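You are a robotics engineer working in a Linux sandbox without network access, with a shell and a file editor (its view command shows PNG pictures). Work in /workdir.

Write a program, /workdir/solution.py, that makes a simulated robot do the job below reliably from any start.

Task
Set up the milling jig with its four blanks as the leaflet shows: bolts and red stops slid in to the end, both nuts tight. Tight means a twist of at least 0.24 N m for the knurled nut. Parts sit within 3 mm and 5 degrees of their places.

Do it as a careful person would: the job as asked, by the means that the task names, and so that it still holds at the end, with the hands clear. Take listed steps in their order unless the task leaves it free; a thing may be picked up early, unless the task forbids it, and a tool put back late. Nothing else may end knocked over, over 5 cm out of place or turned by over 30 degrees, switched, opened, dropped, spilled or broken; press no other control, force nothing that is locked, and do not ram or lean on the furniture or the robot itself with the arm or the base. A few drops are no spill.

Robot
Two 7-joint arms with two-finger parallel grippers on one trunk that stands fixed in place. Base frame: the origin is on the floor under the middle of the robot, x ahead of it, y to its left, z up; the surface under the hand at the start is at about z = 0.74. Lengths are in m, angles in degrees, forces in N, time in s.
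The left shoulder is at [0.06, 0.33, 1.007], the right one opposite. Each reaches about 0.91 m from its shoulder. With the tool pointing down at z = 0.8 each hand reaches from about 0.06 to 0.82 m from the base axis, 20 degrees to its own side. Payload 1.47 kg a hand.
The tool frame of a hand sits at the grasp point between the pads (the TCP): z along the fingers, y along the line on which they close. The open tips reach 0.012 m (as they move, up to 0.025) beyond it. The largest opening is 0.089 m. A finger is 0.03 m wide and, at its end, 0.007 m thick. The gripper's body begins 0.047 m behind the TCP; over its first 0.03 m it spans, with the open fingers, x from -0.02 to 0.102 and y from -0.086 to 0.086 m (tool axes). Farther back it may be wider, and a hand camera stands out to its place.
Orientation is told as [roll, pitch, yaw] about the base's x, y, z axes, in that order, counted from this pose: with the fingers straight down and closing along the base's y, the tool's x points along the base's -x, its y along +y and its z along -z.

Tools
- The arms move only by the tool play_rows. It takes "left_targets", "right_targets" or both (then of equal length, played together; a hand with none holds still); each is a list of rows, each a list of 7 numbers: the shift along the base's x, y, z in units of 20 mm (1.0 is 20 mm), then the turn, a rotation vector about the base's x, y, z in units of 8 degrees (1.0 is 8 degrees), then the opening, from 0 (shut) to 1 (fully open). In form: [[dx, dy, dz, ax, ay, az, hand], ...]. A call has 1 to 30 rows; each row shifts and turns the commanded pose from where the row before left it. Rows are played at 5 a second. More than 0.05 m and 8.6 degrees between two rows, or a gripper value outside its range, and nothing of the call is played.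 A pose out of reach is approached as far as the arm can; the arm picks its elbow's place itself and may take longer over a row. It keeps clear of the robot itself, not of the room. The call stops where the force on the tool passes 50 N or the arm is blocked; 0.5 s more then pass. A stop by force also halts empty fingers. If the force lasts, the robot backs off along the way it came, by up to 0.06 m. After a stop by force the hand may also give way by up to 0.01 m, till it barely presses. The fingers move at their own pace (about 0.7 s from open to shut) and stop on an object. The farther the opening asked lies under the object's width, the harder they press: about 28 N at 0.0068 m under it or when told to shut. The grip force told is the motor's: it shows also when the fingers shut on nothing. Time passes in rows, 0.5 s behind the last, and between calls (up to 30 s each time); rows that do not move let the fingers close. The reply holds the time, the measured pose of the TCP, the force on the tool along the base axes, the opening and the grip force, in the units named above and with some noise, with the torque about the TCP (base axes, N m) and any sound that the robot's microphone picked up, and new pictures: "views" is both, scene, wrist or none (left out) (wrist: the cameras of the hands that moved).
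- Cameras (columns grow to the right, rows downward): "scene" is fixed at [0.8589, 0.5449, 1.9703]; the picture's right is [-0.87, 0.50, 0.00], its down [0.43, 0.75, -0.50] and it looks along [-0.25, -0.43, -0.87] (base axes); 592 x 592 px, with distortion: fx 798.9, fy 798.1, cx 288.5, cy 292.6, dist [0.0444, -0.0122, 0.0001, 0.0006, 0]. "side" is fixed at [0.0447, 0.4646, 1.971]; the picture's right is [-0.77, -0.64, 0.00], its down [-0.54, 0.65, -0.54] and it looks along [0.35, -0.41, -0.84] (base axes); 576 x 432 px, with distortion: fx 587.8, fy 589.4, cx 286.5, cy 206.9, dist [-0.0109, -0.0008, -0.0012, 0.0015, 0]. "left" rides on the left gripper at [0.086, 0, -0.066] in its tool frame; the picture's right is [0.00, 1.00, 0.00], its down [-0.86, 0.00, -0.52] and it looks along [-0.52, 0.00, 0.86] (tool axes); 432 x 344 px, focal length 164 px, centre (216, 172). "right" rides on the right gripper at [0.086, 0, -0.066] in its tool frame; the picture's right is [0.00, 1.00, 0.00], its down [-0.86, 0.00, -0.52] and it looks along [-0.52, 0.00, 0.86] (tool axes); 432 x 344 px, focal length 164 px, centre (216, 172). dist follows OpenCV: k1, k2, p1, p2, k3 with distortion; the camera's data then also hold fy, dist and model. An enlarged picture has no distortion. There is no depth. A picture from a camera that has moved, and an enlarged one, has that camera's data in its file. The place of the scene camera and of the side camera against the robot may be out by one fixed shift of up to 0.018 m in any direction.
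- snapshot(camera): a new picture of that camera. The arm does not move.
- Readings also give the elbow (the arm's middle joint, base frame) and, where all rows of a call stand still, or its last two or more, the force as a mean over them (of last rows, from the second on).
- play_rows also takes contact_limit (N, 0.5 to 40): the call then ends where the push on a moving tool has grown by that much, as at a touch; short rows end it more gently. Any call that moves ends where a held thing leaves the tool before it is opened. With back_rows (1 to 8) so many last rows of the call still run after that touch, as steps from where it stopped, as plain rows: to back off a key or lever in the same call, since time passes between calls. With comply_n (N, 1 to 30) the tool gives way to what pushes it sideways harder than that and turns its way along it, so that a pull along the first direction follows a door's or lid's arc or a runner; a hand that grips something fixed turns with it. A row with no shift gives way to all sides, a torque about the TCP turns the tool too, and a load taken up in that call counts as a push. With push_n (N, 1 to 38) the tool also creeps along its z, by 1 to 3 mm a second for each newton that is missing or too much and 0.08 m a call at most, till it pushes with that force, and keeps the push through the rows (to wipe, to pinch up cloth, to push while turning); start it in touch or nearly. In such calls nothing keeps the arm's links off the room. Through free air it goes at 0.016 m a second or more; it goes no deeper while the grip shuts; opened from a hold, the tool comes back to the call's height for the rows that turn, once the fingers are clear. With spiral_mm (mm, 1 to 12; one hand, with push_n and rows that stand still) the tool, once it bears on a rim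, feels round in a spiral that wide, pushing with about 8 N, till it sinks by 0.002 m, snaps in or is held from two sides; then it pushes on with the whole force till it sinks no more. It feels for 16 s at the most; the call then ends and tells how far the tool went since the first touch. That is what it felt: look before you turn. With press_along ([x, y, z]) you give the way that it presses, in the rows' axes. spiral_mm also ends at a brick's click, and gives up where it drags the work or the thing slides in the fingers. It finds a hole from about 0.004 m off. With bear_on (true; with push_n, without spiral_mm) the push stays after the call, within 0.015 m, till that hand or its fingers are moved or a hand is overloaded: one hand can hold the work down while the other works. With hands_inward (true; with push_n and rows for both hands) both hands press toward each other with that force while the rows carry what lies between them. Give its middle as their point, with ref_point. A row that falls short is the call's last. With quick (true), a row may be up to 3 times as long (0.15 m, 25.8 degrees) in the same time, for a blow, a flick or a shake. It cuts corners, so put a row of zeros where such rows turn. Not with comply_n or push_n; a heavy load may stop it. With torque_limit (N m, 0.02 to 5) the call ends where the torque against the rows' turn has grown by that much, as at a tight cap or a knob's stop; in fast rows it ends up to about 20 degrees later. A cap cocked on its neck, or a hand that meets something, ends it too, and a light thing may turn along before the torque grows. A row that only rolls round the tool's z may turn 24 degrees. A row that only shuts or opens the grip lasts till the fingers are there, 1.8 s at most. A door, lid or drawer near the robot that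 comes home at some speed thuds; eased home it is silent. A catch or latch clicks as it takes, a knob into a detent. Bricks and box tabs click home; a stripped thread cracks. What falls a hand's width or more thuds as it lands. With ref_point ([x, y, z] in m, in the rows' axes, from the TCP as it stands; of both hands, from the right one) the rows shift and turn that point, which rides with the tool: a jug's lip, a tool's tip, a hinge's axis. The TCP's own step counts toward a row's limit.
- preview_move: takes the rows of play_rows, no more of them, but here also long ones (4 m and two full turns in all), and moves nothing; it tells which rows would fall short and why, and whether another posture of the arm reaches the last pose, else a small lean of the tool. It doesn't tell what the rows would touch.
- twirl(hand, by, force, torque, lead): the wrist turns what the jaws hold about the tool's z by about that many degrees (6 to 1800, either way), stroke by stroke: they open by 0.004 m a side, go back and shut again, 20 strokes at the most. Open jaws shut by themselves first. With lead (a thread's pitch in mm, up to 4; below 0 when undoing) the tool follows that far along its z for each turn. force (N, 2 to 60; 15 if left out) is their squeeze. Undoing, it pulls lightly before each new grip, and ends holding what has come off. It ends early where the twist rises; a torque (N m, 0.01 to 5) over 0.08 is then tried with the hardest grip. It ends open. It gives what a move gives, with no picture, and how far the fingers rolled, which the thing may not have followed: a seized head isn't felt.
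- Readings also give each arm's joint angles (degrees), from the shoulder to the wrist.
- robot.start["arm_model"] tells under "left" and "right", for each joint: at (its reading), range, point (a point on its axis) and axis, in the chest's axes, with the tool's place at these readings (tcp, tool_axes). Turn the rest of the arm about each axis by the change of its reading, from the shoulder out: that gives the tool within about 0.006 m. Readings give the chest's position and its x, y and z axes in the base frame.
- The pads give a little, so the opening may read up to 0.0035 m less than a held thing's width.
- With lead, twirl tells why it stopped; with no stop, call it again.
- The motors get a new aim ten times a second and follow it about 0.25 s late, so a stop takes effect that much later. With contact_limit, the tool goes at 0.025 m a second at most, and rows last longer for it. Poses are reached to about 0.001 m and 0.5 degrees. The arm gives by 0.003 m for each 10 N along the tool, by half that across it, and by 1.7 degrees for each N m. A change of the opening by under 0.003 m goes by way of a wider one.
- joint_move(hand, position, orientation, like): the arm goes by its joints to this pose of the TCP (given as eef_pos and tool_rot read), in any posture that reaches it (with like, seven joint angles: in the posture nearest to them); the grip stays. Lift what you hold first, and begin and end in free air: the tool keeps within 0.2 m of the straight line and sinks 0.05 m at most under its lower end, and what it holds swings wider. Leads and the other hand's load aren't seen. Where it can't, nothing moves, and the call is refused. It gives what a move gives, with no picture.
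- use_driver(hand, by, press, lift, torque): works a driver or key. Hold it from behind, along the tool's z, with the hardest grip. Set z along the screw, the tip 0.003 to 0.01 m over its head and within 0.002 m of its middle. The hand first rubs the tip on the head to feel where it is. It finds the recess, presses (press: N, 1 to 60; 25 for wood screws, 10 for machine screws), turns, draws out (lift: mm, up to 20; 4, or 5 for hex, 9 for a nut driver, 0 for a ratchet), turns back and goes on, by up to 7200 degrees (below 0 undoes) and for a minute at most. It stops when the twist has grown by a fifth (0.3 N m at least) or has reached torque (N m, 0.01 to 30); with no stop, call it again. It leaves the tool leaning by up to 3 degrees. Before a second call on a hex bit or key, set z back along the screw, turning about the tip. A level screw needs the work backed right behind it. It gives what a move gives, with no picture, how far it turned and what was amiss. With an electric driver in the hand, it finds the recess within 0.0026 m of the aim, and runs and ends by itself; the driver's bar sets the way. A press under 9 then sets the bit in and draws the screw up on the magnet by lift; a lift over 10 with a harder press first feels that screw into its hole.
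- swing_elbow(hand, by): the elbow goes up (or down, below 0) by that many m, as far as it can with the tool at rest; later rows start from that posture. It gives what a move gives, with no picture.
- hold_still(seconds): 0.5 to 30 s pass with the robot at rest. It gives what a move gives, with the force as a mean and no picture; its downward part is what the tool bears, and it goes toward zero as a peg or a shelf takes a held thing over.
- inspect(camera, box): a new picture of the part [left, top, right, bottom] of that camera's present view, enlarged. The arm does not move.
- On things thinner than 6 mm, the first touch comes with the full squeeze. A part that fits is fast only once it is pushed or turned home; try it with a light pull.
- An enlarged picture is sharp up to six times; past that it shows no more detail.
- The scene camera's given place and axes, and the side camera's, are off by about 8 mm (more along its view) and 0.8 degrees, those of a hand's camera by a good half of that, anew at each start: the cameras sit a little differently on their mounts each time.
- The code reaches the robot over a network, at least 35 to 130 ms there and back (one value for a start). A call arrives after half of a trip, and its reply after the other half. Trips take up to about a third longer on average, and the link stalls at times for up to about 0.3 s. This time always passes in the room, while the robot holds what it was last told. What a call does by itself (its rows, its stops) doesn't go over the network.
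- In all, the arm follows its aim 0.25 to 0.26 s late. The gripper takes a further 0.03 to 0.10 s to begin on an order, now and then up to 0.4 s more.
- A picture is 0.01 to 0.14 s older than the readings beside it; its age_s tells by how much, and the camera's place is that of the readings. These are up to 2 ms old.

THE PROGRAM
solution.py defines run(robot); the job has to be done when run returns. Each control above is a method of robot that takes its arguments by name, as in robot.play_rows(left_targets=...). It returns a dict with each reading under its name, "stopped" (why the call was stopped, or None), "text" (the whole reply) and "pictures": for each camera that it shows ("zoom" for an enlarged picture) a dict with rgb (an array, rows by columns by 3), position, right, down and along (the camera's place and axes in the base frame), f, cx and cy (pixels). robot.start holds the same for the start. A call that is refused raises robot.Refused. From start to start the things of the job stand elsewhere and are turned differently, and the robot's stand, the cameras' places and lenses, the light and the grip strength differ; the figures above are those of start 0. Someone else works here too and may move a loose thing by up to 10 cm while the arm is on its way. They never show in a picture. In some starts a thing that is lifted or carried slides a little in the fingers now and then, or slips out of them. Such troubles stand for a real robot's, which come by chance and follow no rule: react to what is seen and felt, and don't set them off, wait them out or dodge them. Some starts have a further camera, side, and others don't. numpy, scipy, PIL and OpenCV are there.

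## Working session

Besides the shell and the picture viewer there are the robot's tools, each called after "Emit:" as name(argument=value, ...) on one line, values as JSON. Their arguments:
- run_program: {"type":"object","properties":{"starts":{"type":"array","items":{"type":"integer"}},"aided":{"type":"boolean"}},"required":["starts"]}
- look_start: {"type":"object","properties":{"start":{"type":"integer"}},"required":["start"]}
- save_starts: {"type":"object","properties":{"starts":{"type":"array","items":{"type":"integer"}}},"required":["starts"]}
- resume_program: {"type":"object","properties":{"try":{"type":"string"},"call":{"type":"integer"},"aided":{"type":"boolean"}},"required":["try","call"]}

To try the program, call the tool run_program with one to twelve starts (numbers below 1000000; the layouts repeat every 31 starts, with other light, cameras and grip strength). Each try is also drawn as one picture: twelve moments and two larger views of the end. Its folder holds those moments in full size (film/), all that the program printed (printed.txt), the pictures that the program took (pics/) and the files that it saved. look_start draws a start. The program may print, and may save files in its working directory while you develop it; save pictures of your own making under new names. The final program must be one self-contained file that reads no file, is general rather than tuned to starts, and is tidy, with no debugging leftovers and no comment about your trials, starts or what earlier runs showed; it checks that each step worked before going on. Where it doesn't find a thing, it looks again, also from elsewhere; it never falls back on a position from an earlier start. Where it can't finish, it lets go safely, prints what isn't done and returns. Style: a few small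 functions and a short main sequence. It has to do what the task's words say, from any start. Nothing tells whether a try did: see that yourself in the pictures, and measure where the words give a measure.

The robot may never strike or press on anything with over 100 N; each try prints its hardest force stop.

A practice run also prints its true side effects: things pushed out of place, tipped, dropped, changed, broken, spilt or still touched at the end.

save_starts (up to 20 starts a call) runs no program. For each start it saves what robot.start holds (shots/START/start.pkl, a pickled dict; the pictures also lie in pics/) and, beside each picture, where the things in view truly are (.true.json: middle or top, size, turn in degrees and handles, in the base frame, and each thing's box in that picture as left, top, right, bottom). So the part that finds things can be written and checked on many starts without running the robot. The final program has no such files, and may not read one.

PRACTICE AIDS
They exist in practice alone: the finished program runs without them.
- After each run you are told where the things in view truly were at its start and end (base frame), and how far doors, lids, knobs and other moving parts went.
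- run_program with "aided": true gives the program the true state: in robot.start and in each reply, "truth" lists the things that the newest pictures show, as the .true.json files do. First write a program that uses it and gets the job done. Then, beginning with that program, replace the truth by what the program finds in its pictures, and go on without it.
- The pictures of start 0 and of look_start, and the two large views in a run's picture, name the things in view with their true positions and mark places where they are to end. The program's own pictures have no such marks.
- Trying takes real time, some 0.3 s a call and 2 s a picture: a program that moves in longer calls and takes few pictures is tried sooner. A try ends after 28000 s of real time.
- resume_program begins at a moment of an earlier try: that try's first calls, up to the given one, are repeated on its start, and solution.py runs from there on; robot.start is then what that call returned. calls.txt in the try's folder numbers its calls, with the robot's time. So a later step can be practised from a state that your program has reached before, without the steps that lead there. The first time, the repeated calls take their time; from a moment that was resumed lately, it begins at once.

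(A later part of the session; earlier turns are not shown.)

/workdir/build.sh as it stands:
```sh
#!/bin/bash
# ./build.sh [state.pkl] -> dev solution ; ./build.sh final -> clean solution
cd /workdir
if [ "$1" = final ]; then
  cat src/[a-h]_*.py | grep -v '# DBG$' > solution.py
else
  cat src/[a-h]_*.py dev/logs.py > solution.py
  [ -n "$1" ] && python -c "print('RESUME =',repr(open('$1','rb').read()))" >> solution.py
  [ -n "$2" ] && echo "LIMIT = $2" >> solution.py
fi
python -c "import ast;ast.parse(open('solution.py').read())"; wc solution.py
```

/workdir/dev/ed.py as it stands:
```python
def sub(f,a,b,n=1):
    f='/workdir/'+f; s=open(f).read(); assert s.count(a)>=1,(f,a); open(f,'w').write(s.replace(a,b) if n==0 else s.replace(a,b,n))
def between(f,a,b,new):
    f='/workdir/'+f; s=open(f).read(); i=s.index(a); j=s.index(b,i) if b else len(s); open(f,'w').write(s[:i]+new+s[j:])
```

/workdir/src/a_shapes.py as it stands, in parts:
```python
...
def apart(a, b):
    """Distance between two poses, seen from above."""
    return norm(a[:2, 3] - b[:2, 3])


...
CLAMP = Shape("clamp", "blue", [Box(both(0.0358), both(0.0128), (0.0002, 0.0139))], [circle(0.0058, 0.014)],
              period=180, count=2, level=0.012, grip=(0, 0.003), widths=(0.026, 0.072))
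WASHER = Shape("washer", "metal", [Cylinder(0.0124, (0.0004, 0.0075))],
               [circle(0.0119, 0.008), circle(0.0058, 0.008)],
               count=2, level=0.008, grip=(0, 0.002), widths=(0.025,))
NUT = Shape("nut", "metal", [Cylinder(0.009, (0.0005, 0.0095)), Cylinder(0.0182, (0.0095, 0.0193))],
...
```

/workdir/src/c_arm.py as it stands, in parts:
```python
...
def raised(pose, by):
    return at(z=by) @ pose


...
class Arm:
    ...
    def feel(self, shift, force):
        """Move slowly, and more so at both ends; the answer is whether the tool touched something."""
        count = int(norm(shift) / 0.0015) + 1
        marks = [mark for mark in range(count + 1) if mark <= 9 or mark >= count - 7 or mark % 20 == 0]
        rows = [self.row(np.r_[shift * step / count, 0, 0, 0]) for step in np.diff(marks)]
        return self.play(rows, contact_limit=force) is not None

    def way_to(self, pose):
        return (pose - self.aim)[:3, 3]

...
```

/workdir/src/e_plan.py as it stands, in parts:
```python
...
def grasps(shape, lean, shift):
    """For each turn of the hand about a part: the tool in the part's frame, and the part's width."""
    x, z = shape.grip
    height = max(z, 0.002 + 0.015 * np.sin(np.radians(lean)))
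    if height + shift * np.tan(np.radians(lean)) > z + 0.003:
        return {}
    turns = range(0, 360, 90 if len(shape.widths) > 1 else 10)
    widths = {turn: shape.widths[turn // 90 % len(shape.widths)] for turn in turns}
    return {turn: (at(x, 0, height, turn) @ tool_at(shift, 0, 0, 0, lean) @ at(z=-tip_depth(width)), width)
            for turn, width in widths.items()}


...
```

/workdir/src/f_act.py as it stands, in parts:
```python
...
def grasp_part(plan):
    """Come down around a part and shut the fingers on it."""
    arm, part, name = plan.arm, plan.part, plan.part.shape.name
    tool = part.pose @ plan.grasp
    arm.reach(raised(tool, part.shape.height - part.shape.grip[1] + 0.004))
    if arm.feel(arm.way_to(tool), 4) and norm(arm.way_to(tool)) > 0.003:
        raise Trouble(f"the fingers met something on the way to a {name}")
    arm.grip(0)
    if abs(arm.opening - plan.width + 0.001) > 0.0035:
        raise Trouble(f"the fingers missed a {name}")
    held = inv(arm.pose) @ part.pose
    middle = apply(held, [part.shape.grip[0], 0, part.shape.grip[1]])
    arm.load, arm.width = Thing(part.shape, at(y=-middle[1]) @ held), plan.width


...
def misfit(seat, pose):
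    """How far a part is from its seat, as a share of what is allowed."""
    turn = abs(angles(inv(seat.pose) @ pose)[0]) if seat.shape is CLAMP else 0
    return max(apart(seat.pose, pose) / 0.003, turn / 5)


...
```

```bash
cd /workdir && grep -v "fit \|gone\|seen\|scatter" runs/018_start2/log.txt | awk '$1>=554' | cut -c1-220; grep -v "fit \|gone\|seen" runs/013_start1/log.txt | awk '$1>=520 && $1<=533' | cut -c1-220
```

```text
  554  770   68       . play_rows {'left_targets': 3} [588.7   9.2 905.2] [-179.6    0.     0.2] F [ 0.3 -0.1 -0.4] M [ 0.03 -0.02 -0.03] o 0.0816 j [24 33 10 82 -6 65 35] 
  554  771   68    measure clamp [ 1.0637 -0.5431  0.    ] 0.2159 0.7998
  554  771   68       pic d060_measure_clamp
  554  771   68 PLAN washer left  room  7.0 from [ 0.693 -0.039] yaw  150 lean 12 w 25 shift 5 psi 180 -> [0.588 0.19 ] yaw  170 psi 185 
  558  773   68       . play_rows {'left_targets': 9} [692.4 -38.8 912.2] [150.   12.    0.1] F [-0.5 -0.4  0.1] M [-0.01 -0.01  0.  ] o 0.0349 j [ 23  51  14  55 -12  63   5] 
  559  776   69       . play_rows {'left_targets': 5} [692.4 -39.2 795.9] [150.   12.1   0.1] F [-0.1 -0.4 -0.5] M [0.02 0.04 0.02] o 0.0349 j [ 23  57  12  63 -13  49   6] 
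  559  777   69    measure washer [0.1218 0.3437 0.    ] 0 0.713
  559  777   69       pic d061_measure_washer
  561  779   69       . play_rows {'left_targets': 2} [692.7 -38.4 778.1] [150.   12.    0.1] F [ 0.4 -0.3  0.2] M [ 0.01  0.01 -0.02] o 0.0349 j [ 23  59  12  63 -13  47   6] 
  562  781   69       . play_rows {'left_targets': 6, 'contact_limit': 4} [693.1 -38.6 770.3] [150.   12.1   0.1] F [ 0.1 -1.3 -0.1] M [ 0.01  0.02 -0.01] o 0.0349 j [ 23  59  12  63 -13  46   6] 
  564  782   69       . play_rows {'left_targets': 1} [693.2 -38.1 770.9] [150.   12.1   0.1] F [-0.1  0.9  2.5] M [ 0.01  0.04 -0.03] o 0.0002 j [ 23  59  12  63 -13  47   6] 
  564  782   69 TROUBLE the fingers missed a washer
  565  784   69       . play_rows {'left_targets': 1} [692.4 -38.7 771.1] [150.   12.1   0.1] F [-0.8 -0.3  3.1] M [-0.01  0.02  0.  ] o 0.01 j [ 23  59  12  64 -13  46   6] 
  567  786   69       . play_rows {'left_targets': 7} [692.8 -38.1 943.7] [150.   12.    0.1] F [0.6 0.3 0.8] M [ 0.   -0.01  0.03] o 0.01 j [ 24  50  13  50 -11  68   4] 
  567  788   69    moved washer [ 0.693  -0.0389] [ 0.6876 -0.0605]
  567  788   70 PLAN washer left  room  7.0 from [ 0.688 -0.06 ] yaw  150 lean 12 w 25 shift 5 psi 182 -> [0.588 0.19 ] yaw  170 psi 185 
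  569  791   70       . play_rows {'left_targets': 4} [687.3 -59.2 912.6] [150.   12.1   0.1] F [ 0.8  0.2 -1.3] M [ 0.03 -0.02 -0.02] o 0.0347 j [ 26  53  12  51 -11  65   6] 
  571  794   70       . play_rows {'left_targets': 5} [688.5 -60.1 795.9] [150.   12.1   0.1] F [ 0.3 -0.1  0.2] M [0.   0.05 0.01] o 0.0347 j [ 26  59  11  59 -12  51   7] 
  571  795   70    measure washer [0.7708 0.2175 0.    ] 0 0.6933
  571  795   70       pic d062_measure_washer
  572  797   70       . play_rows {'left_targets': 2} [688.7 -59.4 778.6] [150.   12.    0.1] F [-0.3  0.7  0.1] M [-0.02 -0.04  0.02] o 0.0347 j [ 26  61  11  60 -12  49   7] 
  574  799   70       . play_rows {'left_targets': 6, 'contact_limit': 4} [687.9 -60.2 768.7] [150.   12.    0.1] F [0.6 0.9 0.6] M [ 0.    0.02 -0.03] o 0.0347 j [ 26  62  11  60 -13  48   8] 
  576  801   70       . play_rows {'left_targets': 1} [687.9 -60.2 770.1] [150.   12.    0.1] F [0.7 0.8 0.8] M [-0.01 -0.03 -0.01] o 0.0002 j [ 26  61  11  60 -12  48   8] stopped in row 1 (left hand): the held thing le
  576  801   70 TROUBLE the fingers missed a washer
  577  803   70       . play_rows {'left_targets': 1} [688.1 -60.  770.8] [150.   12.1   0.1] F [ 0.7 -0.2  1.4] M [-0.02  0.   -0.01] o 0.01 j [ 26  61  11  60 -12  48   8] 
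  579  806   70       . play_rows {'left_targets': 7} [688.2 -60.4 943.4] [150.   12.    0.1] F [-0.3  0.3 -0.1] M [0.01 0.   0.  ] o 0.01 j [ 27  54  12  44 -10  71   5] 
  579  807   71    moved washer [ 0.6883 -0.0602] [ 0.6859 -0.0832]
  579  808   72 PLAN washer right room  7.0 from [ 0.517 -0.384] yaw  170 lean 12 w 25 shift 5 psi 176 -> [0.588 0.19 ] yaw -140 psi 175 
  584  814   72       . play_rows {'left_targets': 19} [ 359.   560.4 1020.3] [90.1  0.1  0.2] F [ 0.1 -0.8 -0.2] M [0.01 0.01 0.02] o 0.01 j [ -17  -20  -18  127   -6   73 -122] 
  588  818   72       . play_rows {'right_targets': 15} [ 516.2 -382.4  911.8] [170.   12.1   0.1] F [ 0.1  0.6 -0.4] M [ 0.   -0.01 -0.01] o 0.0348 j [  8  -5 -14 136  -4  37   6] 
  590  821   72       . play_rows {'right_targets': 5} [ 516.1 -383.5  794. ] [170.   12.1  -0. ] F [-0.2 -0.1 -0.7] M [-0.03  0.   -0.02] o 0.0348 j [  7  11 -12 141   5  16   0] 
  590  823   72    measure washer [ 0.4792 -0.2213  0.    ] 0 0.7968
  590  823   72       pic d063_measure_washer
  591  824   72       . play_rows {'right_targets': 2} [ 516.9 -383.5  780.4] [170.   12.1  -0. ] F [ 0.  -0.3 -0.2] M [ 0.   -0.01  0.  ] o 0.0348 j [  6  13 -12 141   6  14  -1] 
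  593  826   72       . play_rows {'right_targets': 8, 'contact_limit': 4} [ 516.8 -383.6  769.9] [170.   12.1  -0. ] F [ 0.3 -0.2 -0.6] M [-0.03  0.01  0.  ] o 0.0348 j [  5  15 -11 141   7  12  -2] 
  594  828   72       . play_rows {'right_targets': 1} [ 517.1 -383.   772.3] [170.   12.2  -0. ] F [-0.8  0.3  4. ] M [0.01 0.03 0.  ] o 0.0001 j [  6  15 -11 141   7  13  -1] 
  594  828   72 TROUBLE the fingers missed a washer
  596  830   72       . play_rows {'right_targets': 1} [ 517.1 -383.   772.9] [170.   12.1   0.1] F [0.5 0.6 3. ] M [ 0.   -0.02  0.  ] o 0.0099 j [  6  15 -11 141   7  13  -1] 
  598  832   72       . play_rows {'right_targets': 7} [ 516.  -383.2  942.3] [170.   12.1  -0. ] F [0.  1.2 0. ] M [-0.03  0.01 -0.02] o 0.0099 j [  8  -8 -14 133  -4  43   7] 
  598  834   73    moved washer [ 0.5172 -0.3838] [ 0.522 -0.397]
  598  835   73 PLAN washer right room  7.0 from [ 0.522 -0.397] yaw  170 lean 12 w 25 shift 5 psi 178 -> [0.588 0.19 ] yaw -140 psi 175 
  600  837   74       . play_rows {'right_targets': 2} [ 521.4 -397.2  912. ] [169.9  12.   -0. ] F [ 0.4  0.1 -0.3] M [-0.01 -0.03  0.01] o 0.0348 j [  7  -4 -15 134  -2  38   4] 
  602  840   74       . play_rows {'right_targets': 5} [ 521.2 -396.5  794.7] [170.  12.  -0.] F [ 0.6  0.8 -0.5] M [0.01 0.   0.02] o 0.0348 j [  6  12 -13 140   6  17  -3] 
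  602  842   74    measure washer [ 0.3865 -0.4493  0.    ] 0 0.8004
  602  842   74       pic d064_measure_washer
  603  843   74       . play_rows {'right_targets': 2} [ 522.5 -397.2  779.2] [170.   12.1  -0. ] F [-0.2 -0.1  0.6] M [0.03 0.   0.03] o 0.0348 j [  5  14 -12 139   8  15  -4] 
  605  845   74       . play_rows {'right_targets': 7, 'contact_limit': 4} [ 521.5 -397.2  769.5] [170.  12.  -0.] F [-0.1 -0.4 -0.2] M [-0.01  0.    0.01] o 0.0348 j [  4  16 -11 139   9  13  -5] 
  606  847   74       . play_rows {'right_targets': 1} [ 522.5 -397.3  772.6] [170.   12.2   0.1] F [-1.7  0.2  5.1] M [-0.02  0.06  0.01] o 0 j [  4  16 -11 139   9  14  -5] 
  606  847   74 TROUBLE the fingers missed a washer
  608  849   74       . play_rows {'right_targets': 1} [ 522.7 -397.6  773.4] [170.   12.1   0.1] F [ 0.7 -1.7  1.6] M [-0.02  0.03  0.  ] o 0.0101 j [  4  16 -11 139   9  14  -4] 
  610  851   74       . play_rows {'right_targets': 7} [ 523.  -397.1  941.9] [170.   12.1  -0. ] F [-0.1  0.  -0.7] M [ 0.01  0.01 -0.02] o 0.0101 j [  7  -6 -15 131  -3  43   4] 
  613  854   74       . play_rows {'right_targets': 15} [ 359.6 -559.7 1019.6] [-90.3   0.2   0. ] F [ 0.4 -0.2  0.4] M [ 0.04  0.02 -0.02] o 0.0101 j [   7  -24  -37  126  -15   74 -113] 
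  520  740   63       . play_rows {'right_targets': 3} [593.7 -45.9 912. ] [-179.9    0.2    0.2] F [ 0.3 -0.9  0.1] M [ 0.02 -0.02  0.01] o 0.082 j [33 29 -6 87  3 64 27] 
  520  742   63    measure clamp [0.8318 0.2923 0.    ] 0.1938 0.793
  520  742   63       pic d065_measure_clamp
  520  742   64 PLAN washer right room  7.0 from [ 0.545 -0.311] yaw  180 lean 12 w 25 shift 5 psi 177 -> [0.59  0.135] yaw -140 psi 179 
  524  746   64       . play_rows {'right_targets': 9} [ 543.5 -313.2  911.1] [-179.9   11.8   -0.5] F [-0.7  0.  -1. ] M [ 0.   -0.03 -0.03] o 0.0347 j [ 18  -1 -16 131   0  38   3] 
  526  749   64       . play_rows {'right_targets': 5} [ 544.  -307.5  797.1] [179.8  12.3   0.3] F [-0.2 -0.1  0.5] M [ 0.   -0.05 -0.02] o 0.0347 j [ 17  14 -13 136   6  18   0] 
  526  750   64    measure washer [-0.5128 -0.7413  0.    ] 0 0.7972
  526  750   64       pic d066_measure_washer
  527  751   64       . play_rows {'right_targets': 2} [ 545.6 -311.7  779.4] [-179.9   12.    -0. ] F [ 0.5  1.2 -0.3] M [0.02 0.   0.  ] o 0.0347 j [ 15  17 -11 136   8  16  -3] 
  528  753   64       . play_rows {'right_targets': 1, 'contact_limit': 4} [ 542.9 -312.5  768.9] [-179.9   12.     0.1] F [ 0.1 -0.7  0.3] M [-0.03 -0.01  0.02] o 0.0347 j [ 14  18 -10 136   9  14  -4] 
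  529  754   64       . play_rows {'right_targets': 1} [ 542.9 -312.4  769. ] [-179.8   12.    -0. ] F [0.1 0.6 0.1] M [-0.03  0.   -0.01] o 0.0234 j [ 14  18 -10 136   9  14  -4] 
  533  759   64       . play_rows {'right_targets': 18} [591.1 134.2 921.8] [-140.1   12.    -0. ] F [-0.1 -0.1 -0.1] M [0.   0.   0.02] o 0.0234 j [40 42  3 68 -3 58  3] 
  533  761   65    hold washer [-0.2824  0.5063 -0.    ] [ 0.  0. -0.] [0.6502 0.6002 0.5245]
  533  761   65       pic d067_hold_washer
  533  761   65    jig [ 0.3301 -0.199   0.4733] 0.1242 0.8073
  533  761   65    bolt end [ 0.1469 -0.7675  0.    ] 0.4655
  533  761   65       pic d068_sight_washer
```

```bash
cd /workdir/dev && python - <<'EOF'
from ed import *
sub('src/a_shapes.py','count=2, level=0.008, grip=(0, 0.002)','count=2, level=0.008, grip=(0, 0.001)')
sub('src/e_plan.py','''    height = max(z, 0.002 + 0.015 * np.sin(np.radians(lean)))
    if height + shift * np.tan(np.radians(lean)) > z + 0.003:''','''    height = max(z, 0.001 + 0.015 * np.sin(np.radians(lean)))
    if height + shift * np.tan(np.radians(lean)) > z + 0.0025:''')
sub('src/f_act.py','''    """Come down around a part and shut the fingers on it."""''','''    """Come down around a part and shut the fingers on it; a washer is so low that they go down to the table."""''')
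sub('src/f_act.py','''    if arm.feel(arm.way_to(tool), 4) and norm(arm.way_to(tool)) > 0.003:''','''    arm.feel(arm.way_to(raised(tool, -0.006 if part.shape is WASHER else 0)), 3)
    if arm.way_to(tool)[2] < -0.003:''')
sub('src/f_act.py','''    return max(apart(seat.pose, pose) / 0.003, turn / 5)''','''    play = 0.002 if seat.shape in (CLAMP, WASHER) else 0       # they go along with the loose bolt
    return max(apart(seat.pose, pose) / (0.003 + play), turn / 5)''')
EOF
cd ..; ./build.sh
```

```text
 1490  8713 69147 solution.py
```

Emit:
run_program(starts=[4,5,6,7])

```text
start 4: the program ran to its end; ended at 1080 s after 410 calls; force stops 0; side effects: none; picture: runs/019_start4/film.png
truly, at the start (base frame, m): bronze liner middle [0.484, -0.057, 0.757], turned 145.0 degrees; flanged blank middle [0.373, 0.194, 0.771], turned -158.0 degrees; bronze liner middle [0.635, 0.262, 0.757], turned 158.0 degrees; flanged blank middle [0.709, 0.028, 0.771], turned -105.0 degrees; bronze liner middle [0.681, 0.468, 0.757], turned -166.0 degrees; flanged blank middle [0.757, 0.369, 0.771], turned -91.0 degrees; bronze liner middle [0.437, 0.336, 0.757], turned -59.0 degrees; flanged blank middle [0.769, 0.206, 0.771], turned -91.0 degrees; slot bolt middle [0.757, -0.278, 0.79], turned -106.0 degrees; slot stop middle [0.767, -0.143, 0.76], turned 159.0 degrees; bridge clamp middle [0.452, -0.448, 0.747], turned 73.0 degrees; thick washer middle [0.524, -0.342, 0.744], turned 118.0 degrees; slot bolt middle [0.672, -0.366, 0.79], turned -125.0 degrees; slot stop middle [0.722, -0.393, 0.76], turned -15.0 degrees; bridge clamp middle [0.649, -0.311, 0.747], turned 178.0 degrees; thick washer middle [0.534, -0.408, 0.744], turned 166.0 degrees
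truly, at the end (base frame, m): bronze liner middle [0.64, -0.184, 0.777], turned 155.0 degrees; flanged blank middle [0.64, -0.184, 0.791], turned -177.0 degrees; bronze liner middle [0.64, 0.085, 0.777], turned 139.0 degrees; flanged blank middle [0.64, 0.085, 0.791], turned -146.0 degrees; bronze liner middle [0.64, -0.005, 0.777], turned 144.0 degrees; flanged blank middle [0.641, -0.095, 0.791], turned -131.0 degrees; bronze liner middle [0.641, -0.095, 0.777], turned -100.0 degrees; flanged blank middle [0.641, -0.005, 0.791], turned -50.0 degrees; slot bolt middle [0.639, -0.14, 0.811], turned -94.0 degrees; slot stop middle [0.602, -0.14, 0.78], turned -91.0 degrees; bridge clamp middle [0.639, 0.04, 0.829], turned 90.0 degrees; thick washer middle [0.639, -0.14, 0.84], turned 134.0 degrees; slot bolt middle [0.639, 0.04, 0.811], turned -94.0 degrees; slot stop middle [0.602, 0.04, 0.78], turned -91.0 degrees; bridge clamp middle [0.639, -0.14, 0.829], turned -90.0 degrees; thick washer middle [0.639, 0.04, 0.84], turned -155.0 degrees
The jig is set up.

start 5: the program ran to its end; ended at 370 s after 161 calls; force stops 0; side effects: none; picture: runs/019_start5/film.png
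truly, at the start (base frame, m): bronze liner middle [0.625, 0.369, 0.757], turned -148.0 degrees; flanged blank middle [0.615, 0.024, 0.771], turned -169.0 degrees; bronze liner middle [0.31, 0.248, 0.757], turned -167.0 degrees; flanged blank middle [0.424, 0.398, 0.771], turned 10.0 degrees; bronze liner middle [0.309, 0.033, 0.757], turned -44.0 degrees; flanged blank middle [0.402, -0.021, 0.771], turned 36.0 degrees; bronze liner middle [0.607, 0.176, 0.757], turned -85.0 degrees; flanged blank middle [0.748, 0.191, 0.771], turned 67.0 degrees; slot bolt middle [0.652, -0.219, 0.79], turned -122.0 degrees; slot stop middle [0.435, -0.334, 0.76], turned -92.0 degrees; bridge clamp middle [0.626, -0.452, 0.747], turned 86.0 degrees; thick washer middle [0.408, -0.403, 0.744], turned -89.0 degrees; slot bolt middle [0.682, -0.405, 0.79], turned -84.0 degrees; slot stop middle [0.612, -0.375, 0.76], turned -86.0 degrees; bridge clamp middle [0.358, -0.275, 0.747], turned 124.0 degrees; thick washer middle [0.349, -0.534, 0.744], turned -179.0 degrees
truly, at the end (base frame, m): bronze liner middle [0.625, 0.369, 0.757], turned -148.0 degrees; flanged blank middle [0.615, 0.024, 0.771], turned -169.0 degrees; bronze liner middle [0.31, 0.248, 0.757], turned -167.0 degrees; flanged blank middle [0.424, 0.398, 0.771], turned 10.0 degrees; bronze liner middle [0.309, 0.033, 0.757], turned -44.0 degrees; flanged blank middle [0.402, -0.021, 0.771], turned 36.0 degrees; bronze liner middle [0.607, 0.176, 0.757], turned -85.0 degrees; flanged blank middle [0.748, 0.191, 0.771], turned 67.0 degrees; slot bolt middle [0.54, -0.01, 0.81], turned -90.0 degrees; slot stop middle [0.435, -0.334, 0.76], turned -92.0 degrees; bridge clamp middle [0.626, -0.452, 0.747], turned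 86.0 degrees; thick washer middle [0.408, -0.403, 0.744], turned -89.0 degrees; slot bolt middle [0.418, -0.205, 0.757], turned 115.0 degrees; slot stop middle [0.612, -0.375, 0.76], turned -86.0 degrees; bridge clamp middle [0.358, -0.275, 0.747], turned 124.0 degrees; thick washer middle [0.349, -0.534, 0.744], turned -179.0 degrees
Trouble: a bolt slipped out of the right hand
Trouble: no bolt is to be seen
Trouble: no bolt is to be seen
Not done, as no bolt is to be seen. Still to be mounted: bolt, stop, stop, pin, liner, liner, liner, liner, blank, blank, blank, blank, clamp, clamp, washer, washer, nut, nut.

start 6: the program ran to its end; ended at 1024 s after 372 calls; force stops 0; side effects: none; picture: runs/019_start6/film.png
truly, at the start (base frame, m): bronze liner middle [0.372, 0.071, 0.757], turned -147.0 degrees; flanged blank middle [0.609, 0.033, 0.771], turned -150.0 degrees; bronze liner middle [0.266, 0.277, 0.757], turned -51.0 degrees; flanged blank middle [0.636, 0.268, 0.771], turned -174.0 degrees; bronze liner middle [0.592, 0.408, 0.757], turned -105.0 degrees; flanged blank middle [0.51, 0.303, 0.771], turned -105.0 degrees; bronze liner middle [0.389, 0.223, 0.757], turned -21.0 degrees; flanged blank middle [0.612, 0.117, 0.771], turned 85.0 degrees; slot bolt middle [0.611, -0.207, 0.79], turned -55.0 degrees; slot stop middle [0.417, -0.172, 0.76], turned -83.0 degrees; bridge clamp middle [0.756, -0.285, 0.747], turned 38.0 degrees; thick washer middle [0.586, -0.435, 0.744], turned -52.0 degrees; slot bolt middle [0.555, -0.347, 0.79], turned -128.0 degrees; slot stop middle [0.537, -0.281, 0.76], turned -100.0 degrees; bridge clamp middle [0.448, -0.333, 0.747], turned -171.0 degrees; thick washer middle [0.478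, -0.494, 0.744], turned 179.0 degrees
truly, at the end (base frame, m): bronze liner middle [0.54, -0.185, 0.777], turned -158.0 degrees; flanged blank middle [0.541, -0.186, 0.791], turned -150.0 degrees; bronze liner middle [0.54, 0.085, 0.777], turned -81.0 degrees; flanged blank middle [0.54, -0.005, 0.791], turned 156.0 degrees; bronze liner middle [0.54, -0.005, 0.777], turned -154.0 degrees; flanged blank middle [0.539, -0.095, 0.791], turned -145.0 degrees; bronze liner middle [0.539, -0.095, 0.777], turned -47.0 degrees; flanged blank middle [0.54, 0.084, 0.791], turned 74.0 degrees; slot bolt middle [0.54, -0.14, 0.811], turned -94.0 degrees; slot stop middle [0.501, 0.04, 0.78], turned -90.0 degrees; bridge clamp middle [0.54, -0.14, 0.829], turned 90.0 degrees; thick washer middle [0.539, 0.04, 0.84], turned -3.0 degrees; slot bolt middle [0.539, 0.04, 0.811], turned -94.0 degrees; slot stop middle [0.502, -0.14, 0.78], turned -90.0 degrees; bridge clamp middle [0.539, 0.04, 0.829], turned -90.0 degrees; thick washer middle [0.54, -0.14, 0.84], turned -139.0 degrees
Trouble: a blank is no longer where it was
The jig is set up.

start 7: the program ran to its end; ended at 1215 s after 450 calls; force stops 0; side effects: none; picture: runs/019_start7/film.png
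truly, at the start (base frame, m): bronze liner middle [0.48, 0.397, 0.757], turned -76.0 degrees; flanged blank middle [0.75, 0.435, 0.771], turned 107.0 degrees; bronze liner middle [0.599, 0.345, 0.757], turned -3.0 degrees; flanged blank middle [0.485, 0.214, 0.771], turned 52.0 degrees; bronze liner middle [0.871, 0.312, 0.757], turned -82.0 degrees; flanged blank middle [0.726, 0.219, 0.771], turned -4.0 degrees; bronze liner middle [0.8, 0.283, 0.757], turned 172.0 degrees; flanged blank middle [0.377, 0.434, 0.771], turned 96.0 degrees; slot bolt middle [0.739, -0.129, 0.79], turned -121.0 degrees; slot stop middle [0.736, -0.078, 0.76], turned -119.0 degrees; bridge clamp middle [0.741, -0.415, 0.747], turned -26.0 degrees; thick washer middle [0.732, 0.014, 0.744], turned 130.0 degrees; slot bolt middle [0.679, -0.272, 0.79], turned -84.0 degrees; slot stop middle [0.624, -0.252, 0.76], turned -105.0 degrees; bridge clamp middle [0.828, -0.262, 0.747], turned 166.0 degrees; thick washer middle [0.479, -0.173, 0.744], turned 25.0 degrees
truly, at the end (base frame, m): bronze liner middle [0.641, -0.085, 0.777], turned -127.0 degrees; flanged blank middle [0.64, 0.185, 0.791], turned 77.0 degrees; bronze liner middle [0.64, 0.004, 0.777], turned -43.0 degrees; flanged blank middle [0.641, -0.085, 0.791], turned 22.0 degrees; bronze liner middle [0.64, 0.184, 0.777], turned -102.0 degrees; flanged blank middle [0.641, 0.094, 0.791], turned -24.0 degrees; bronze liner middle [0.64, 0.094, 0.777], turned 136.0 degrees; flanged blank middle [0.64, 0.004, 0.791], turned 46.0 degrees; slot bolt middle [0.639, 0.14, 0.811], turned -94.0 degrees; slot stop middle [0.6, -0.04, 0.78], turned -90.0 degrees; bridge clamp middle [0.64, 0.14, 0.829], turned 90.0 degrees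; thick washer middle [0.638, -0.04, 0.84], turned 115.0 degrees; slot bolt middle [0.637, -0.04, 0.811], turned -94.0 degrees; slot stop middle [0.602, 0.14, 0.78], turned -90.0 degrees; bridge clamp middle [0.638, -0.04, 0.829], turned -91.0 degrees; thick washer middle [0.639, 0.14, 0.84], turned 53.0 degrees
Trouble: a liner is no longer where it was
The jig is set up.
```

```bash
cd /workdir; python dev/brief.py 019 | cut -c1-220
```

```text
== 019_start4
  34    !! calibrated left [0.6141 1.3791 0.2816] [-3.1005 -1.9039  5.811 ] [ 0.4256  0.6833 -0.1846] [640.4308 -48.4394 741.2277] [ 0.0538 -0.1028  0.0489] [0.91 0.9015 0.9067]
  70    !! calibrated right [-1.2223 -0.6605 -0.2431] [ 2.1459  7.1945 -0.8513] [-0.3026 -0.2572 -0.0185] [638.6203 -50.5059 742.0872] [ 0.1312  0.011  -0.0069] [0.9292 0.9114 0.9066]
  76    !! leaflet [ 0.829  -0.1478] [-2.4663 30.      0.    ] 0.6513
  76    !! missing []
  76 bolt   r r7.0 L0 w10 s0 |m 0.5,0.2 1d q0.75 |h -0.3,-0.1,-0.0 -0,0,0 q0.64/0.59/0.52 j0.4 q0.83 apr -0.8,-0.9,-0.5 sli -1.1,-0.8,-0.5 |m 0.8,-0.2 6d q0.67
 142 bolt   r r7.0 L12 w10 s0 |m 0.4,-0.1 0d q0.70 |h -0.8,0.5,-0.0 1,0,0 q0.57/0.53/0.38 j0.5 q0.79 apr -0.0,-0.1,-0.4 sli -75.8,-0.4,-0.5 sli -0.3,-1.0,-0.6 |m 0.2,-0.7 6d q0.66
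 181 stop   r r7.0 L0 w11 s0 |m 0.4,0.3 0d q0.71 |h 0.1,0.2,-0.0 0,0,0 q0.46/0.46/0.39 j0.3 q0.84 apr 0.2,0.3,-0.5 sli 0.9,0.3,-0.3 |m 0.2,1.6 4d q0.61
 219 stop   r r7.0 L12 w16 s0 ASIDE |m 0.3,-0.2 0d q0.55 |h -0.5,-0.2,0.0 -1,0,0 q0.56/0.54/0.46 set -0.4,0.9,0.1
 247 stop   r r7.0 L0 w11 s0 |m -0.0,1.9 1d q0.70 |h 0.5,0.2,0.0 1,0,0 q0.49/0.48/0.44 j0.2 q0.86 apr 0.0,0.2,0.3 sli 0.1,0.3,-0.0 |m 0.4,-0.2 -2d q0.65
 275 pin    r r7.0 L0 w16 s0 |m 0.4,0.2 0d q0.80 |h -1.4,0.4,-0.0 -0,0,-0 q0.69/0.60/0.48 j0.4 q0.89 low -0.1,-0.7,-0.7 |m 0.6,-0.2 0d q0.77
 303 liner  r r7.0 L0 w44 s0 |m 0.7,-0.2 0d q0.87 |h 0.3,0.4,0.0 0,0,0 q0.82/0.77/0.72 j0.6 q0.83 low 0.7,-0.1,0.2 |m 0.6,-0.2 0d q0.89
 326 liner  l r7.0 L0 w44 s0 ASIDE |m 0.1,0.5 0d q0.84 |h 0.1,-0.2,-0.0 0,0,0 q0.82/0.77/0.70 set 2.2,0.6,-0.0
 356 liner  r r7.0 L0 w44 s0 |m 2.0,0.0 -0d q0.85 |h 0.3,0.5,0.0 -0,0,-0 q0.83/0.78/0.71 j1.0 q0.79 low -0.1,0.3,-0.7 |m 0.1,0.6 0d q0.86
 386 liner  l r7.0 L0 w44 s0 |m 0.1,-0.4 0d q0.84 |h -0.2,-0.2,0.0 -0,0,0 q0.77/0.72/0.65 j0.6 q0.76 low 0.2,-0.0,-0.6 |m -0.1,-0.7 0d q0.88
 416 liner  l r7.0 L0 w44 s0 |m 0.7,-0.3 0d q0.76 |h -0.1,0.0,0.0 0,0,0 q0.77/0.72/0.66 j0.1 q0.82 low 0.3,-0.4,-0.2 |m 0.7,-0.6 0d q0.86
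 439 blank  r r7.0 L0 w58 s0 |m 0.7,-0.3 0d q0.84 |h -0.2,0.3,-0.0 -0,0,-0 q0.77/0.72/0.65 j0.3 q0.81 low 0.2,0.6,-0.4 |m 0.2,0.7 0d q0.84
 470 blank  l r7.0 L12 w58 s0 |m -0.2,-0.2 0d q0.82 |h 0.4,-0.1,-0.0 -0,0,-0 q0.70/0.65/0.58 j0.3 q0.76 low 1.3,0.4,-0.4 |m 0.8,0.0 0d q0.76
 502 blank  l r7.0 L12 w58 s0 |m -0.2,-0.3 0d q0.80 |h -0.1,0.1,0.0 -0,0,0 q0.77/0.73/0.66 j0.2 q0.75 low 0.4,-1.3,-0.3 |m 0.4,-0.6 0d q0.78
 530 blank  l r7.0 L12 w58 s0 |m -0.1,0.2 0d q0.77 |h 1.0,-0.1,0.0 0,0,0 q0.70/0.65/0.58 j0.3 q0.77 low 0.3,-0.4,-0.2 |m -0.0,-0.6 0d q0.77
 554 clamp  r r7.0 L0 w72 s0 |m 0.2,-0.1 -0d q0.88 |h -0.1,0.8,-0.0 -0,0,0 q0.84/0.79/0.73 j0.2 q0.84 b0.9,-0.7 q0.59 low -0.5,0.4,-0.5 |m 0.7,0.0 0d q0.79
 583 clamp  r r7.0 L0 w26 s0 |m -0.0,-0.1 -1d q0.83 |h 0.4,0.3,-0.0 -0,0,0 q0.80/0.76/0.69 j0.4 q0.80 b0.8,0.3 q0.46 low 1.3,-0.4,-0.1 |m 1.6,-0.1 0d q0.73
 606 washer r r7.0 L0 w25 s0 |m 0.3,-0.0 0d q0.78 |h -0.2,0.4,0.0 0,0,0 q0.80/0.74/0.68 j1.0 q0.84 b0.6,-0.3 q0.46 low 0.5,0.8,-0.9 |m 1.2,0.2 0d q0.74
 630 washer r r7.0 L0 w25 s0 |m 0.2,-0.3 0d q0.75 |h 0.5,0.5,0.0 0,0,0 q0.80/0.75/0.67 j0.6 q0.80 b0.7,-0.5 q0.45 low -0.1,-0.1,-0.7 |m 0.9,-0.3 0d q0.66
 652 nut    r r7.0 L0 w36 s0 |m 0.6,-0.4 0d q0.74 |h 0.2,0.4,-0.0 0,0,-0 q0.72/0.68/0.61 j1.0 q0.83 b0.6,-0.4 q0.56 low 0.1,-0.4,-0.4  tw400  tw1060 T tw748 T tw1 |m -0.7,-0.0 0d q0.72
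 853 nut    r r7.0 L12 w36 s0 ASIDE |m 1.1,-0.1 0d q0.69 |h -0.2,0.8,-0.0 -0,0,-0 q0.71/0.66/0.59 set 1.6,-0.3,-0.0
 878 nut    r r7.0 L0 w36 s0 |m 1.7,0.1 0d q0.71 |h -0.4,0.3,0.0 -0,0,-0 q0.71/0.66/0.59 j0.6 q0.79 b1.0,-0.4 q0.55 low 1.3,0.0,0.1  tw400  tw1070 T tw724 T tw1 |m -0.9,-0.5 0d q0.69
end  1080 1470   94 
== 019_start5
  35    !! calibrated left [ 1.3117 -0.7315  0.0126] [-1.5342 -2.3656  5.4532] [ 0.3791 -0.0664 -0.5086] [ 541.4062 -100.5337  741.4261] [ 0.4357 -0.0229  0.0266] [0.9228 0.914 0.914]
  71    !! calibrated right [-0.5616  0.9768  0.1459] [-1.2957  0.9709 -0.8092] [ 0.0499 -0.0586 -0.407 ] [539.307  -98.8406 741.6718] [ 0.5528 -0.0806 -0.0441] [0.9326 0.9182 0.9062]
  77    !! leaflet [ 0.7287 -0.0919] [-11.0491  30.       0.    ] 0.6823
  77    !! missing []
  77 bolt   r r7.0 L0 w10 s0 |m 0.1,-0.2 3d q0.73 |h -0.0,0.3,-0.0 1,0,0 q0.67/0.63/0.57 j0.2 q0.88 apr 0.3,0.1,-0.6 sli -72.2,-0.6,-0.7 sli -73.3,-0.3,-0.6 sli -73.3,0.5,-0.8 sli 0.5,-0.8,-0.8 |m 0.3,-0.2 -0d q0.57
 154 bolt   r r7.0 L0 w10 s0 |m -0.3,-0.2 2d q0.74 |h 1.8,-0.3,27.3 3,-4,-1 q0.03/0.21/0.37 j0.6 q0.86 apr -1.8,-0.5,0.8 sli -39.3,-4.5,-4.8
 189    !! TROUBLE a bolt slipped out of the right hand
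      
 276    !! missing [[bolt 1]]
      
 276    !! TROUBLE no bolt is to be seen
      
 362    !! missing [[bolt 1]]
      
 362    !! TROUBLE no bolt is to be seen
      
end   370  537  136 
== 019_start6
  36    !! calibrated left [-0.7407  1.5149  0.2364] [ 1.5678 -0.4268 -1.2155] [0.125  0.0456 0.3358] [539.3021 -48.0034 740.3301] [ 0.2629  0.0073 -0.1325] [0.9183 0.8846 0.8985]
  72    !! calibrated right [ 0.2668 -1.2862  0.4192] [-1.6904  1.1126  0.0834] [ 0.3302 -0.0584  0.013 ] [540.3961 -50.937  741.3448] [ 0.3418 -0.0532 -0.0868] [0.9326 0.9007 0.9062]
  79    !! leaflet [0.7412 0.0184] [-7.8128 30.      0.    ] 0.6629
  79    !! missing []
  79 bolt   r r7.0 L0 w10 s0 |m -0.5,-0.1 1d q0.74 |h -0.5,0.2,-0.0 -0,0,0 q0.63/0.59/0.45 j0.4 q0.83 apr 0.0,-0.2,-0.2 sli -72.9,-0.1,-0.1 sli 0.4,0.3,-0.2 |m -0.2,0.8 6d q0.65
 151 bolt   r r7.0 L0 w10 s0 |m -0.9,0.0 1d q0.71 |h -0.3,0.4,0.0 1,0,0 q0.68/0.65/0.57 j0.2 q0.81 apr 0.4,0.4,0.2 sli 0.7,0.0,0.3 |m 0.2,0.6 -6d q0.67
 185 stop   r r7.0 L0 w11 s0 |m -1.0,-0.3 1d q0.69 |h -1.5,-0.1,2.2 -0,0,0 q0.50/0.50/0.44 j0.7 q0.83 apr -0.1,-0.1,-1.7 sli 2.1,-0.3,-1.9 |m -0.8,0.9 4d q0.61
 220 stop   r r7.0 L0 w11 s0 |m 0.1,-0.4 0d q0.70 |h -0.8,-0.2,0.0 -1,0,0 q0.52/0.49/0.43 j0.4 q0.84 apr -0.1,-0.3,-0.6 sli 1.3,-0.3,-0.9 |m -0.2,-0.8 -1d q0.62
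 250 pin    r r7.0 L0 w16 s10 |m -0.3,0.1 0d q0.78 |h 0.5,0.1,-0.0 0,0,0 q0.69/0.64/0.60 j0.3 q0.88 low -0.2,-0.1,0.1 |m -0.3,0.2 0d q0.77
 278 liner  r r7.0 L0 w44 s0 |m -0.2,0.1 0d q0.78 |h -0.5,0.0,1.4 -0,0,0 q0.64/0.75/0.69 j0.3 q0.81 low 0.3,0.0,-0.5 |m 0.4,0.6 0d q0.85
 303 liner  l r7.0 L0 w44 s0 |m 0.8,0.7 0d q0.77 |h 0.3,-0.7,-0.0 -0,0,0 q0.77/0.72/0.65 j0.7 q0.82 low 0.8,-0.2,5.8 low 0.6,-0.3,5.7
 339    !! . play_rows {'left_targets': 2, 'push_n': 12, 'spiral_mm': 3, 'press_along': [0, 0, -1]} [542.6 -92.8 806.9] [131.   -0.   -0.8] F [-0.5  0.3 -0.2] M [-0.06 -0.01 -0.01] o 0.0441 j [ 17  50  36  79 -32  61  10
      
 339    !! | the left tool went since the first touch: [-0.0016, 0.0002, -0.006]
       SPIRAL -0.7,-0.3,-0.5 low -0.5,-0.3,-0.6 |m 0.0,-0.4 0d q0.90
 344 liner  l r7.0 L0 w44 s0 |m 0.4,0.3 0d q0.79 |h -0.4,-0.4,-0.0 0,0,0 q0.70/0.67/0.59 j0.3 q0.79 low 0.4,-0.8,0.9 |m -0.2,-0.2 0d q0.90
 371 liner  r r7.0 L0 w44 s0 |m 0.2,0.6 0d q0.71 |h -0.6,-0.1,1.1 0,0,0 q0.64/0.71/0.64 j0.4 q0.79 low 0.6,-0.1,-0.4 |m 0.5,0.1 0d q0.89
 402 blank  r r7.0 L0 w58 s0 |m 0.4,-0.2 0d q0.70 |h -0.1,0.1,-0.0 -0,0,-0 q0.76/0.71/0.64 j0.3 q0.80 low 0.9,-0.7,0.1 |m 0.3,-0.9 0d q0.83
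 426 blank  l r7.0 L0 w58 s0 |m -6.4,-3.0 0d q0.03
 434    !! TROUBLE a blank is no longer where it was
      
 436    !! found blank [0.6411 0.0454]
      
 436 blank  l r7.0 L0 w58 s0 |m 0.2,0.4 0d q0.69 |h -0.1,-0.4,0.0 0,0,-0 q0.66/0.64/0.57 j0.5 q0.76 low -0.1,-0.6,0.5 |m -1.0,0.1 0d q0.83
 462 blank  l r7.0 L0 w58 s0 |m 1.0,-0.0 0d q0.72 |h 0.2,-0.3,-0.0 0,0,-0 q0.65/0.62/0.55 j0.5 q0.76 low -0.1,-0.4,0.6 |m -0.4,0.3 0d q0.80
 489 blank  l r7.0 L0 w58 s0 |m 0.1,0.7 0d q0.71 |h 0.4,-0.5,0.0 -0,0,0 q0.69/0.64/0.57 j0.4 q0.80 low 0.3,-0.8,0.1 |m 0.2,-1.1 0d q0.82
 513 clamp  r r7.0 L0 w26 s0 |m -0.4,-0.2 0d q0.85 |h 0.2,-0.2,0.0 0,0,-0 q0.78/0.74/0.67 j0.6 q0.81 b0.2,0.8 q0.47 low -0.5,1.0,0.1 |m -0.4,1.8 0d q0.76
 541 clamp  r r7.0 L0 w26 s5 |m -0.3,0.2 0d q0.85 |h 0.2,0.0,0.0 0,0,0 q0.76/0.70/0.63 j0.2 q0.77 b-0.0,-0.1 q0.56 low -0.4,0.3,-0.5 |m -0.6,0.2 -0d q0.76
 571 washer r r7.0 L0 w25 s0 |m -0.6,-0.2 0d q0.75 |h -0.6,0.2,0.0 0,0,0 q0.67/0.62/0.56 j0.3 q0.84 b-0.1,1.4 q0.44 low 0.3,0.1,-0.7 |m 0.6,2.6 0d q0.68
 594 washer r r7.0 L0 w25 s0 |m -0.5,-0.3 0d q0.76 |h -0.5,0.1,-0.0 0,0,0 q0.60/0.55/0.50 j0.0 q0.81 b0.1,0.3 q0.48 low 0.4,0.3,-0.6 |m 0.3,0.6 0d q0.74
 617 nut    r r7.0 L0 w36 s0 |m -0.6,-0.2 0d q0.71 |h -0.3,0.1,0.0 -0,0,-0 q0.66/0.62/0.55 j0.4 q0.83 b-0.0,2.1 q0.49 low -2.3,-3.2,-0.5  tw400  tw1070 T tw724 T tw1 |m -1.0,-0.2 0d q0.65
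 818 nut    r r7.0 L0 w36 s0 |m -0.6,0.1 0d q0.69 |h 0.3,0.2,-0.0 0,0,0 q0.68/0.64/0.56 j0.1 q0.82 b0.1,0.4 q0.55 low 0.9,-0.4,-0.0  tw400  tw1060 T tw724 T tw1 |m -0.6,0.2 0d q0.67
end  1024 1415   91 
== 019_start7
  36    !! calibrated left [-1.6847  0.6649  0.246 ] [ 1.5231  2.1355 -0.7153] [0.1873 0.213  0.0645] [638.1792  50.6128 741.4223] [ 0.1024  0.0014 -0.0584] [0.924 0.9242 0.9147]
  73    !! calibrated right [ 1.0432 -1.1446  0.5593] [-0.8502  1.0343  8.1573] [0.0082 0.0653 0.1065] [640.6026  48.9148 742.1182] [ 0.1478 -0.0804 -0.0749] [0.9345 0.906 0.9099]
  79    !! leaflet [0.8003 0.0127] [ 0.1927 30.      0.    ] 0.63
  79    !! missing []
  79 bolt   r r7.0 L12 w10 s0 |m -0.1,0.2 1d q0.71 |h -0.2,0.0,-0.0 -2,0,0 q0.63/0.56/0.46 j0.4 q0.86 apr -0.0,0.0,-0.4 sli 0.8,-0.2,-0.1 |m 0.2,0.4 -6d q0.57
 140 bolt   r r7.0 L0 w10 s0 |m -0.2,-0.1 -2d q0.73 |h 0.3,0.2,-0.0 -0,0,0 q0.63/0.60/0.56 j0.5 q0.83 apr 0.0,-0.1,-0.1 sli 0.4,0.1,-0.0 |m 0.2,0.1 -0d q0.68
 175 stop   r r7.0 L0 w11 s0 |m 0.9,0.2 -1d q0.74 |h -0.2,0.5,-0.0 -0,0,-0 q0.50/0.48/0.39 j0.6 q0.85 apr 0.0,-0.1,-0.3 sli 0.8,0.1,-0.3 |m 0.2,-0.1 -3d q0.65
 209 stop   r r7.0 L12 w16 s0 ASIDE
 212    !! | right hand out of reach, approached as far as the arm can: row 1 (row 1: the arm is stretched; short by 0.007 m and 3.0 degrees)
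       |m 0.5,-0.4 0d q0.56 |h -2.1,0.2,5.6 0,0,0 q0.34/0.51/0.45 set -0.2,0.6,-2.6
 236 stop   r r7.0 L0 w11 s0 |m -0.6,2.1 -0d q0.72 |h -1.3,0.3,2.3 1,0,0 q0.43/0.45/0.39 j0.5 q0.84 apr -0.1,-0.0,-1.6 sli 2.3,0.4,-1.5 |m 0.4,0.9 3d q0.65
 266 pin    r r7.0 L0 w16 s0 |m 1.0,-0.1 0d q0.77 |h -2.3,-0.3,3.8 0,0,0 q0.46/0.58/0.49 j0.1 q0.88 low 0.9,0.4,18.6 low -0.6,-0.5,-1.5 |m 0.3,0.2 -0d q0.78
 296 liner  l r7.0 L0 w44 s0 ASIDE |m -0.1,0.2 0d q0.83 |h 0.2,0.0,0.0 0,0,0 q0.81/0.77/0.70 set 0.8,-0.1,0.5
 333 liner  r r7.0 L0 w44 s0 |m 1.2,-0.1 -0d q0.86 |h -0.3,-0.1,-0.0 0,0,0 q0.78/0.73/0.67 j0.3 q0.84 low 0.2,0.6,-0.1 |m 0.3,0.4 -0d q0.85
 366 liner  l r7.0 L0 w44 s0 |m 0.1,0.3 0d q0.83 |h 0.1,-0.2,-0.0 0,0,-0 q0.75/0.70/0.64 j0.5 q0.82 low 0.4,-1.0,0.1 |m 0.0,-0.8 -0d q0.89
 395 liner  l r7.0 L12 w44 s0 ASIDE |m -5.6,-6.4 0d q0.01
 404    !! TROUBLE a liner is no longer where it was
      
 406    !! found liner [0.8063 0.3433]
      
 406 liner  l r7.0 L12 w44 s0 ASIDE |m 0.0,0.4 0d q0.77 |h 0.4,-0.5,0.0 0,0,0 q0.72/0.67/0.61 set 0.0,-0.2,0.2
 434 liner  l r7.0 L0 w44 s0 |m 0.1,-0.4 -0d q0.74 |h -0.3,0.0,-0.0 0,0,0 q0.76/0.71/0.65 j0.4 q0.80 low 0.6,-0.1,-0.4 |m 1.0,-0.3 -0d q0.88
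 458 liner  l r7.0 L24 w44 s5 ASIDE |m -0.4,-0.1 0d q0.78 |h 0.4,-0.1,0.0 -0,0,-0 q0.82/0.77/0.70 set -0.1,0.2,0.7
 489 liner  l r7.0 L0 w44 s0 |m 0.1,-0.1 -0d q0.75 |h -0.4,-0.4,-0.0 0,0,-0 q0.77/0.72/0.66 j0.6 q0.79 low 0.3,-0.6,-0.3 |m 0.7,-0.7 -0d q0.86
 512 blank  r r7.0 L0 w58 s5 |m 0.1,-0.4 0d q0.77 |h 0.1,0.9,0.0 0,0,-0 q0.73/0.68/0.61 j1.0 q0.84 low 0.8,0.5,-0.4 |m 1.1,0.3 -0d q0.82
 546 blank  l r7.0 L0 w58 s0 |m 0.3,0.3 0d q0.77 |h 0.5,-0.6,-0.0 -0,0,-0 q0.69/0.65/0.58 j0.7 q0.80 low 0.5,-0.6,-0.3 |m 0.2,-0.7 -0d q0.77
 581 blank  l r7.0 L0 w58 s0 |m 0.6,0.2 0d q0.74 |h -0.4,-0.1,-0.0 0,0,-0 q0.69/0.63/0.57 j1.0 q0.79 low 0.7,-0.5,-0.6 |m 0.9,-1.2 -0d q0.78
 607 blank  l r7.0 L12 w58 s0 |m -0.0,0.1 0d q0.80 |h 0.1,0.1,-0.0 -0,0,-0 q0.70/0.65/0.58 j0.4 q0.73 low 0.4,-0.3,-0.2 |m 0.2,-0.1 -0d q0.77
 634 clamp  r r7.0 L24 w26 s5 |m -0.4,-0.1 -0d q0.78 |h -0.4,0.2,0.0 -0,0,0 q0.74/0.69/0.62 j0.6 q0.81 b-3.0,-3.0 q0.00 low 1.5,-0.7,-1.1 |m 1.1,-1.2 0d q0.74
 665 clamp  r r4.9 L36 w26 s10 |m -0.7,0.1 -0d q0.78 |h 0.5,0.3,0.0 -0,0,-0 q0.76/0.67/0.59 j0.3 q0.71 b-3.0,-3.0 q0.00 low 0.5,0.4,-0.4 |m 0.3,-0.1 0d q0.75
 696 washer l r7.0 L0 w25 s0 |m -0.3,0.5 0d q0.76 |h -0.4,-0.2,0.0 0,0,-0 q0.78/0.72/0.64 j0.5 q0.79 b0.7,0.5 q0.47 low -0.5,-0.6,-0.9 |m 1.1,0.1 -0d q0.69
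 724 washer l r7.0 L12 w25 s5 |m 0.0,0.2 0d q0.73 |h 0.2,-0.1,-0.0 0,0,-0 q0.64/0.59/0.51 j0.9 q0.83 b0.7,0.6 q0.40 low 0.3,-0.5,-0.9 |m 0.7,0.2 -0d q0.68
 746 nut    r r7.0 L0 w36 s0 ASIDE |m -0.4,0.0 0d q0.73 |h 0.1,0.4,0.0 -0,0,-0 q0.71/0.64/0.59 set 0.7,-0.7,-0.8
 775 nut    l r7.0 L0 w36 s0 |m 0.7,0.9 0d q0.71 |h 0.1,-0.0,0.0 -0,0,-0 q0.66/0.63/0.55 j0.4 q0.79 b0.6,0.2 q0.44 low 0.6,-0.6,0.0  tw400  tw1080 T tw723 T tw1 |m -0.1,0.4 -0d q0.59
 980 nut    r r7.0 L0 w36 s0 |m 0.1,0.2 0d q0.70 |h -0.5,0.2,0.0 -0,0,0 q0.63/0.58/0.52 j0.4 q0.82 b0.4,-0.0 q0.43 low 1.9,0.8,6.9 low 2.3,0.8,6.7
1024    !! | the right tool went since the first touch: [-0.0052, 0.0003, -0.0013]
       SPIRAL -3.4,1.4,-0.6 low -2.9,1.5,-0.9  tw400  tw1070 T tw789 T tw1 |m -2.3,-0.1 -0d q0.66
end  1215 1638  111 
```

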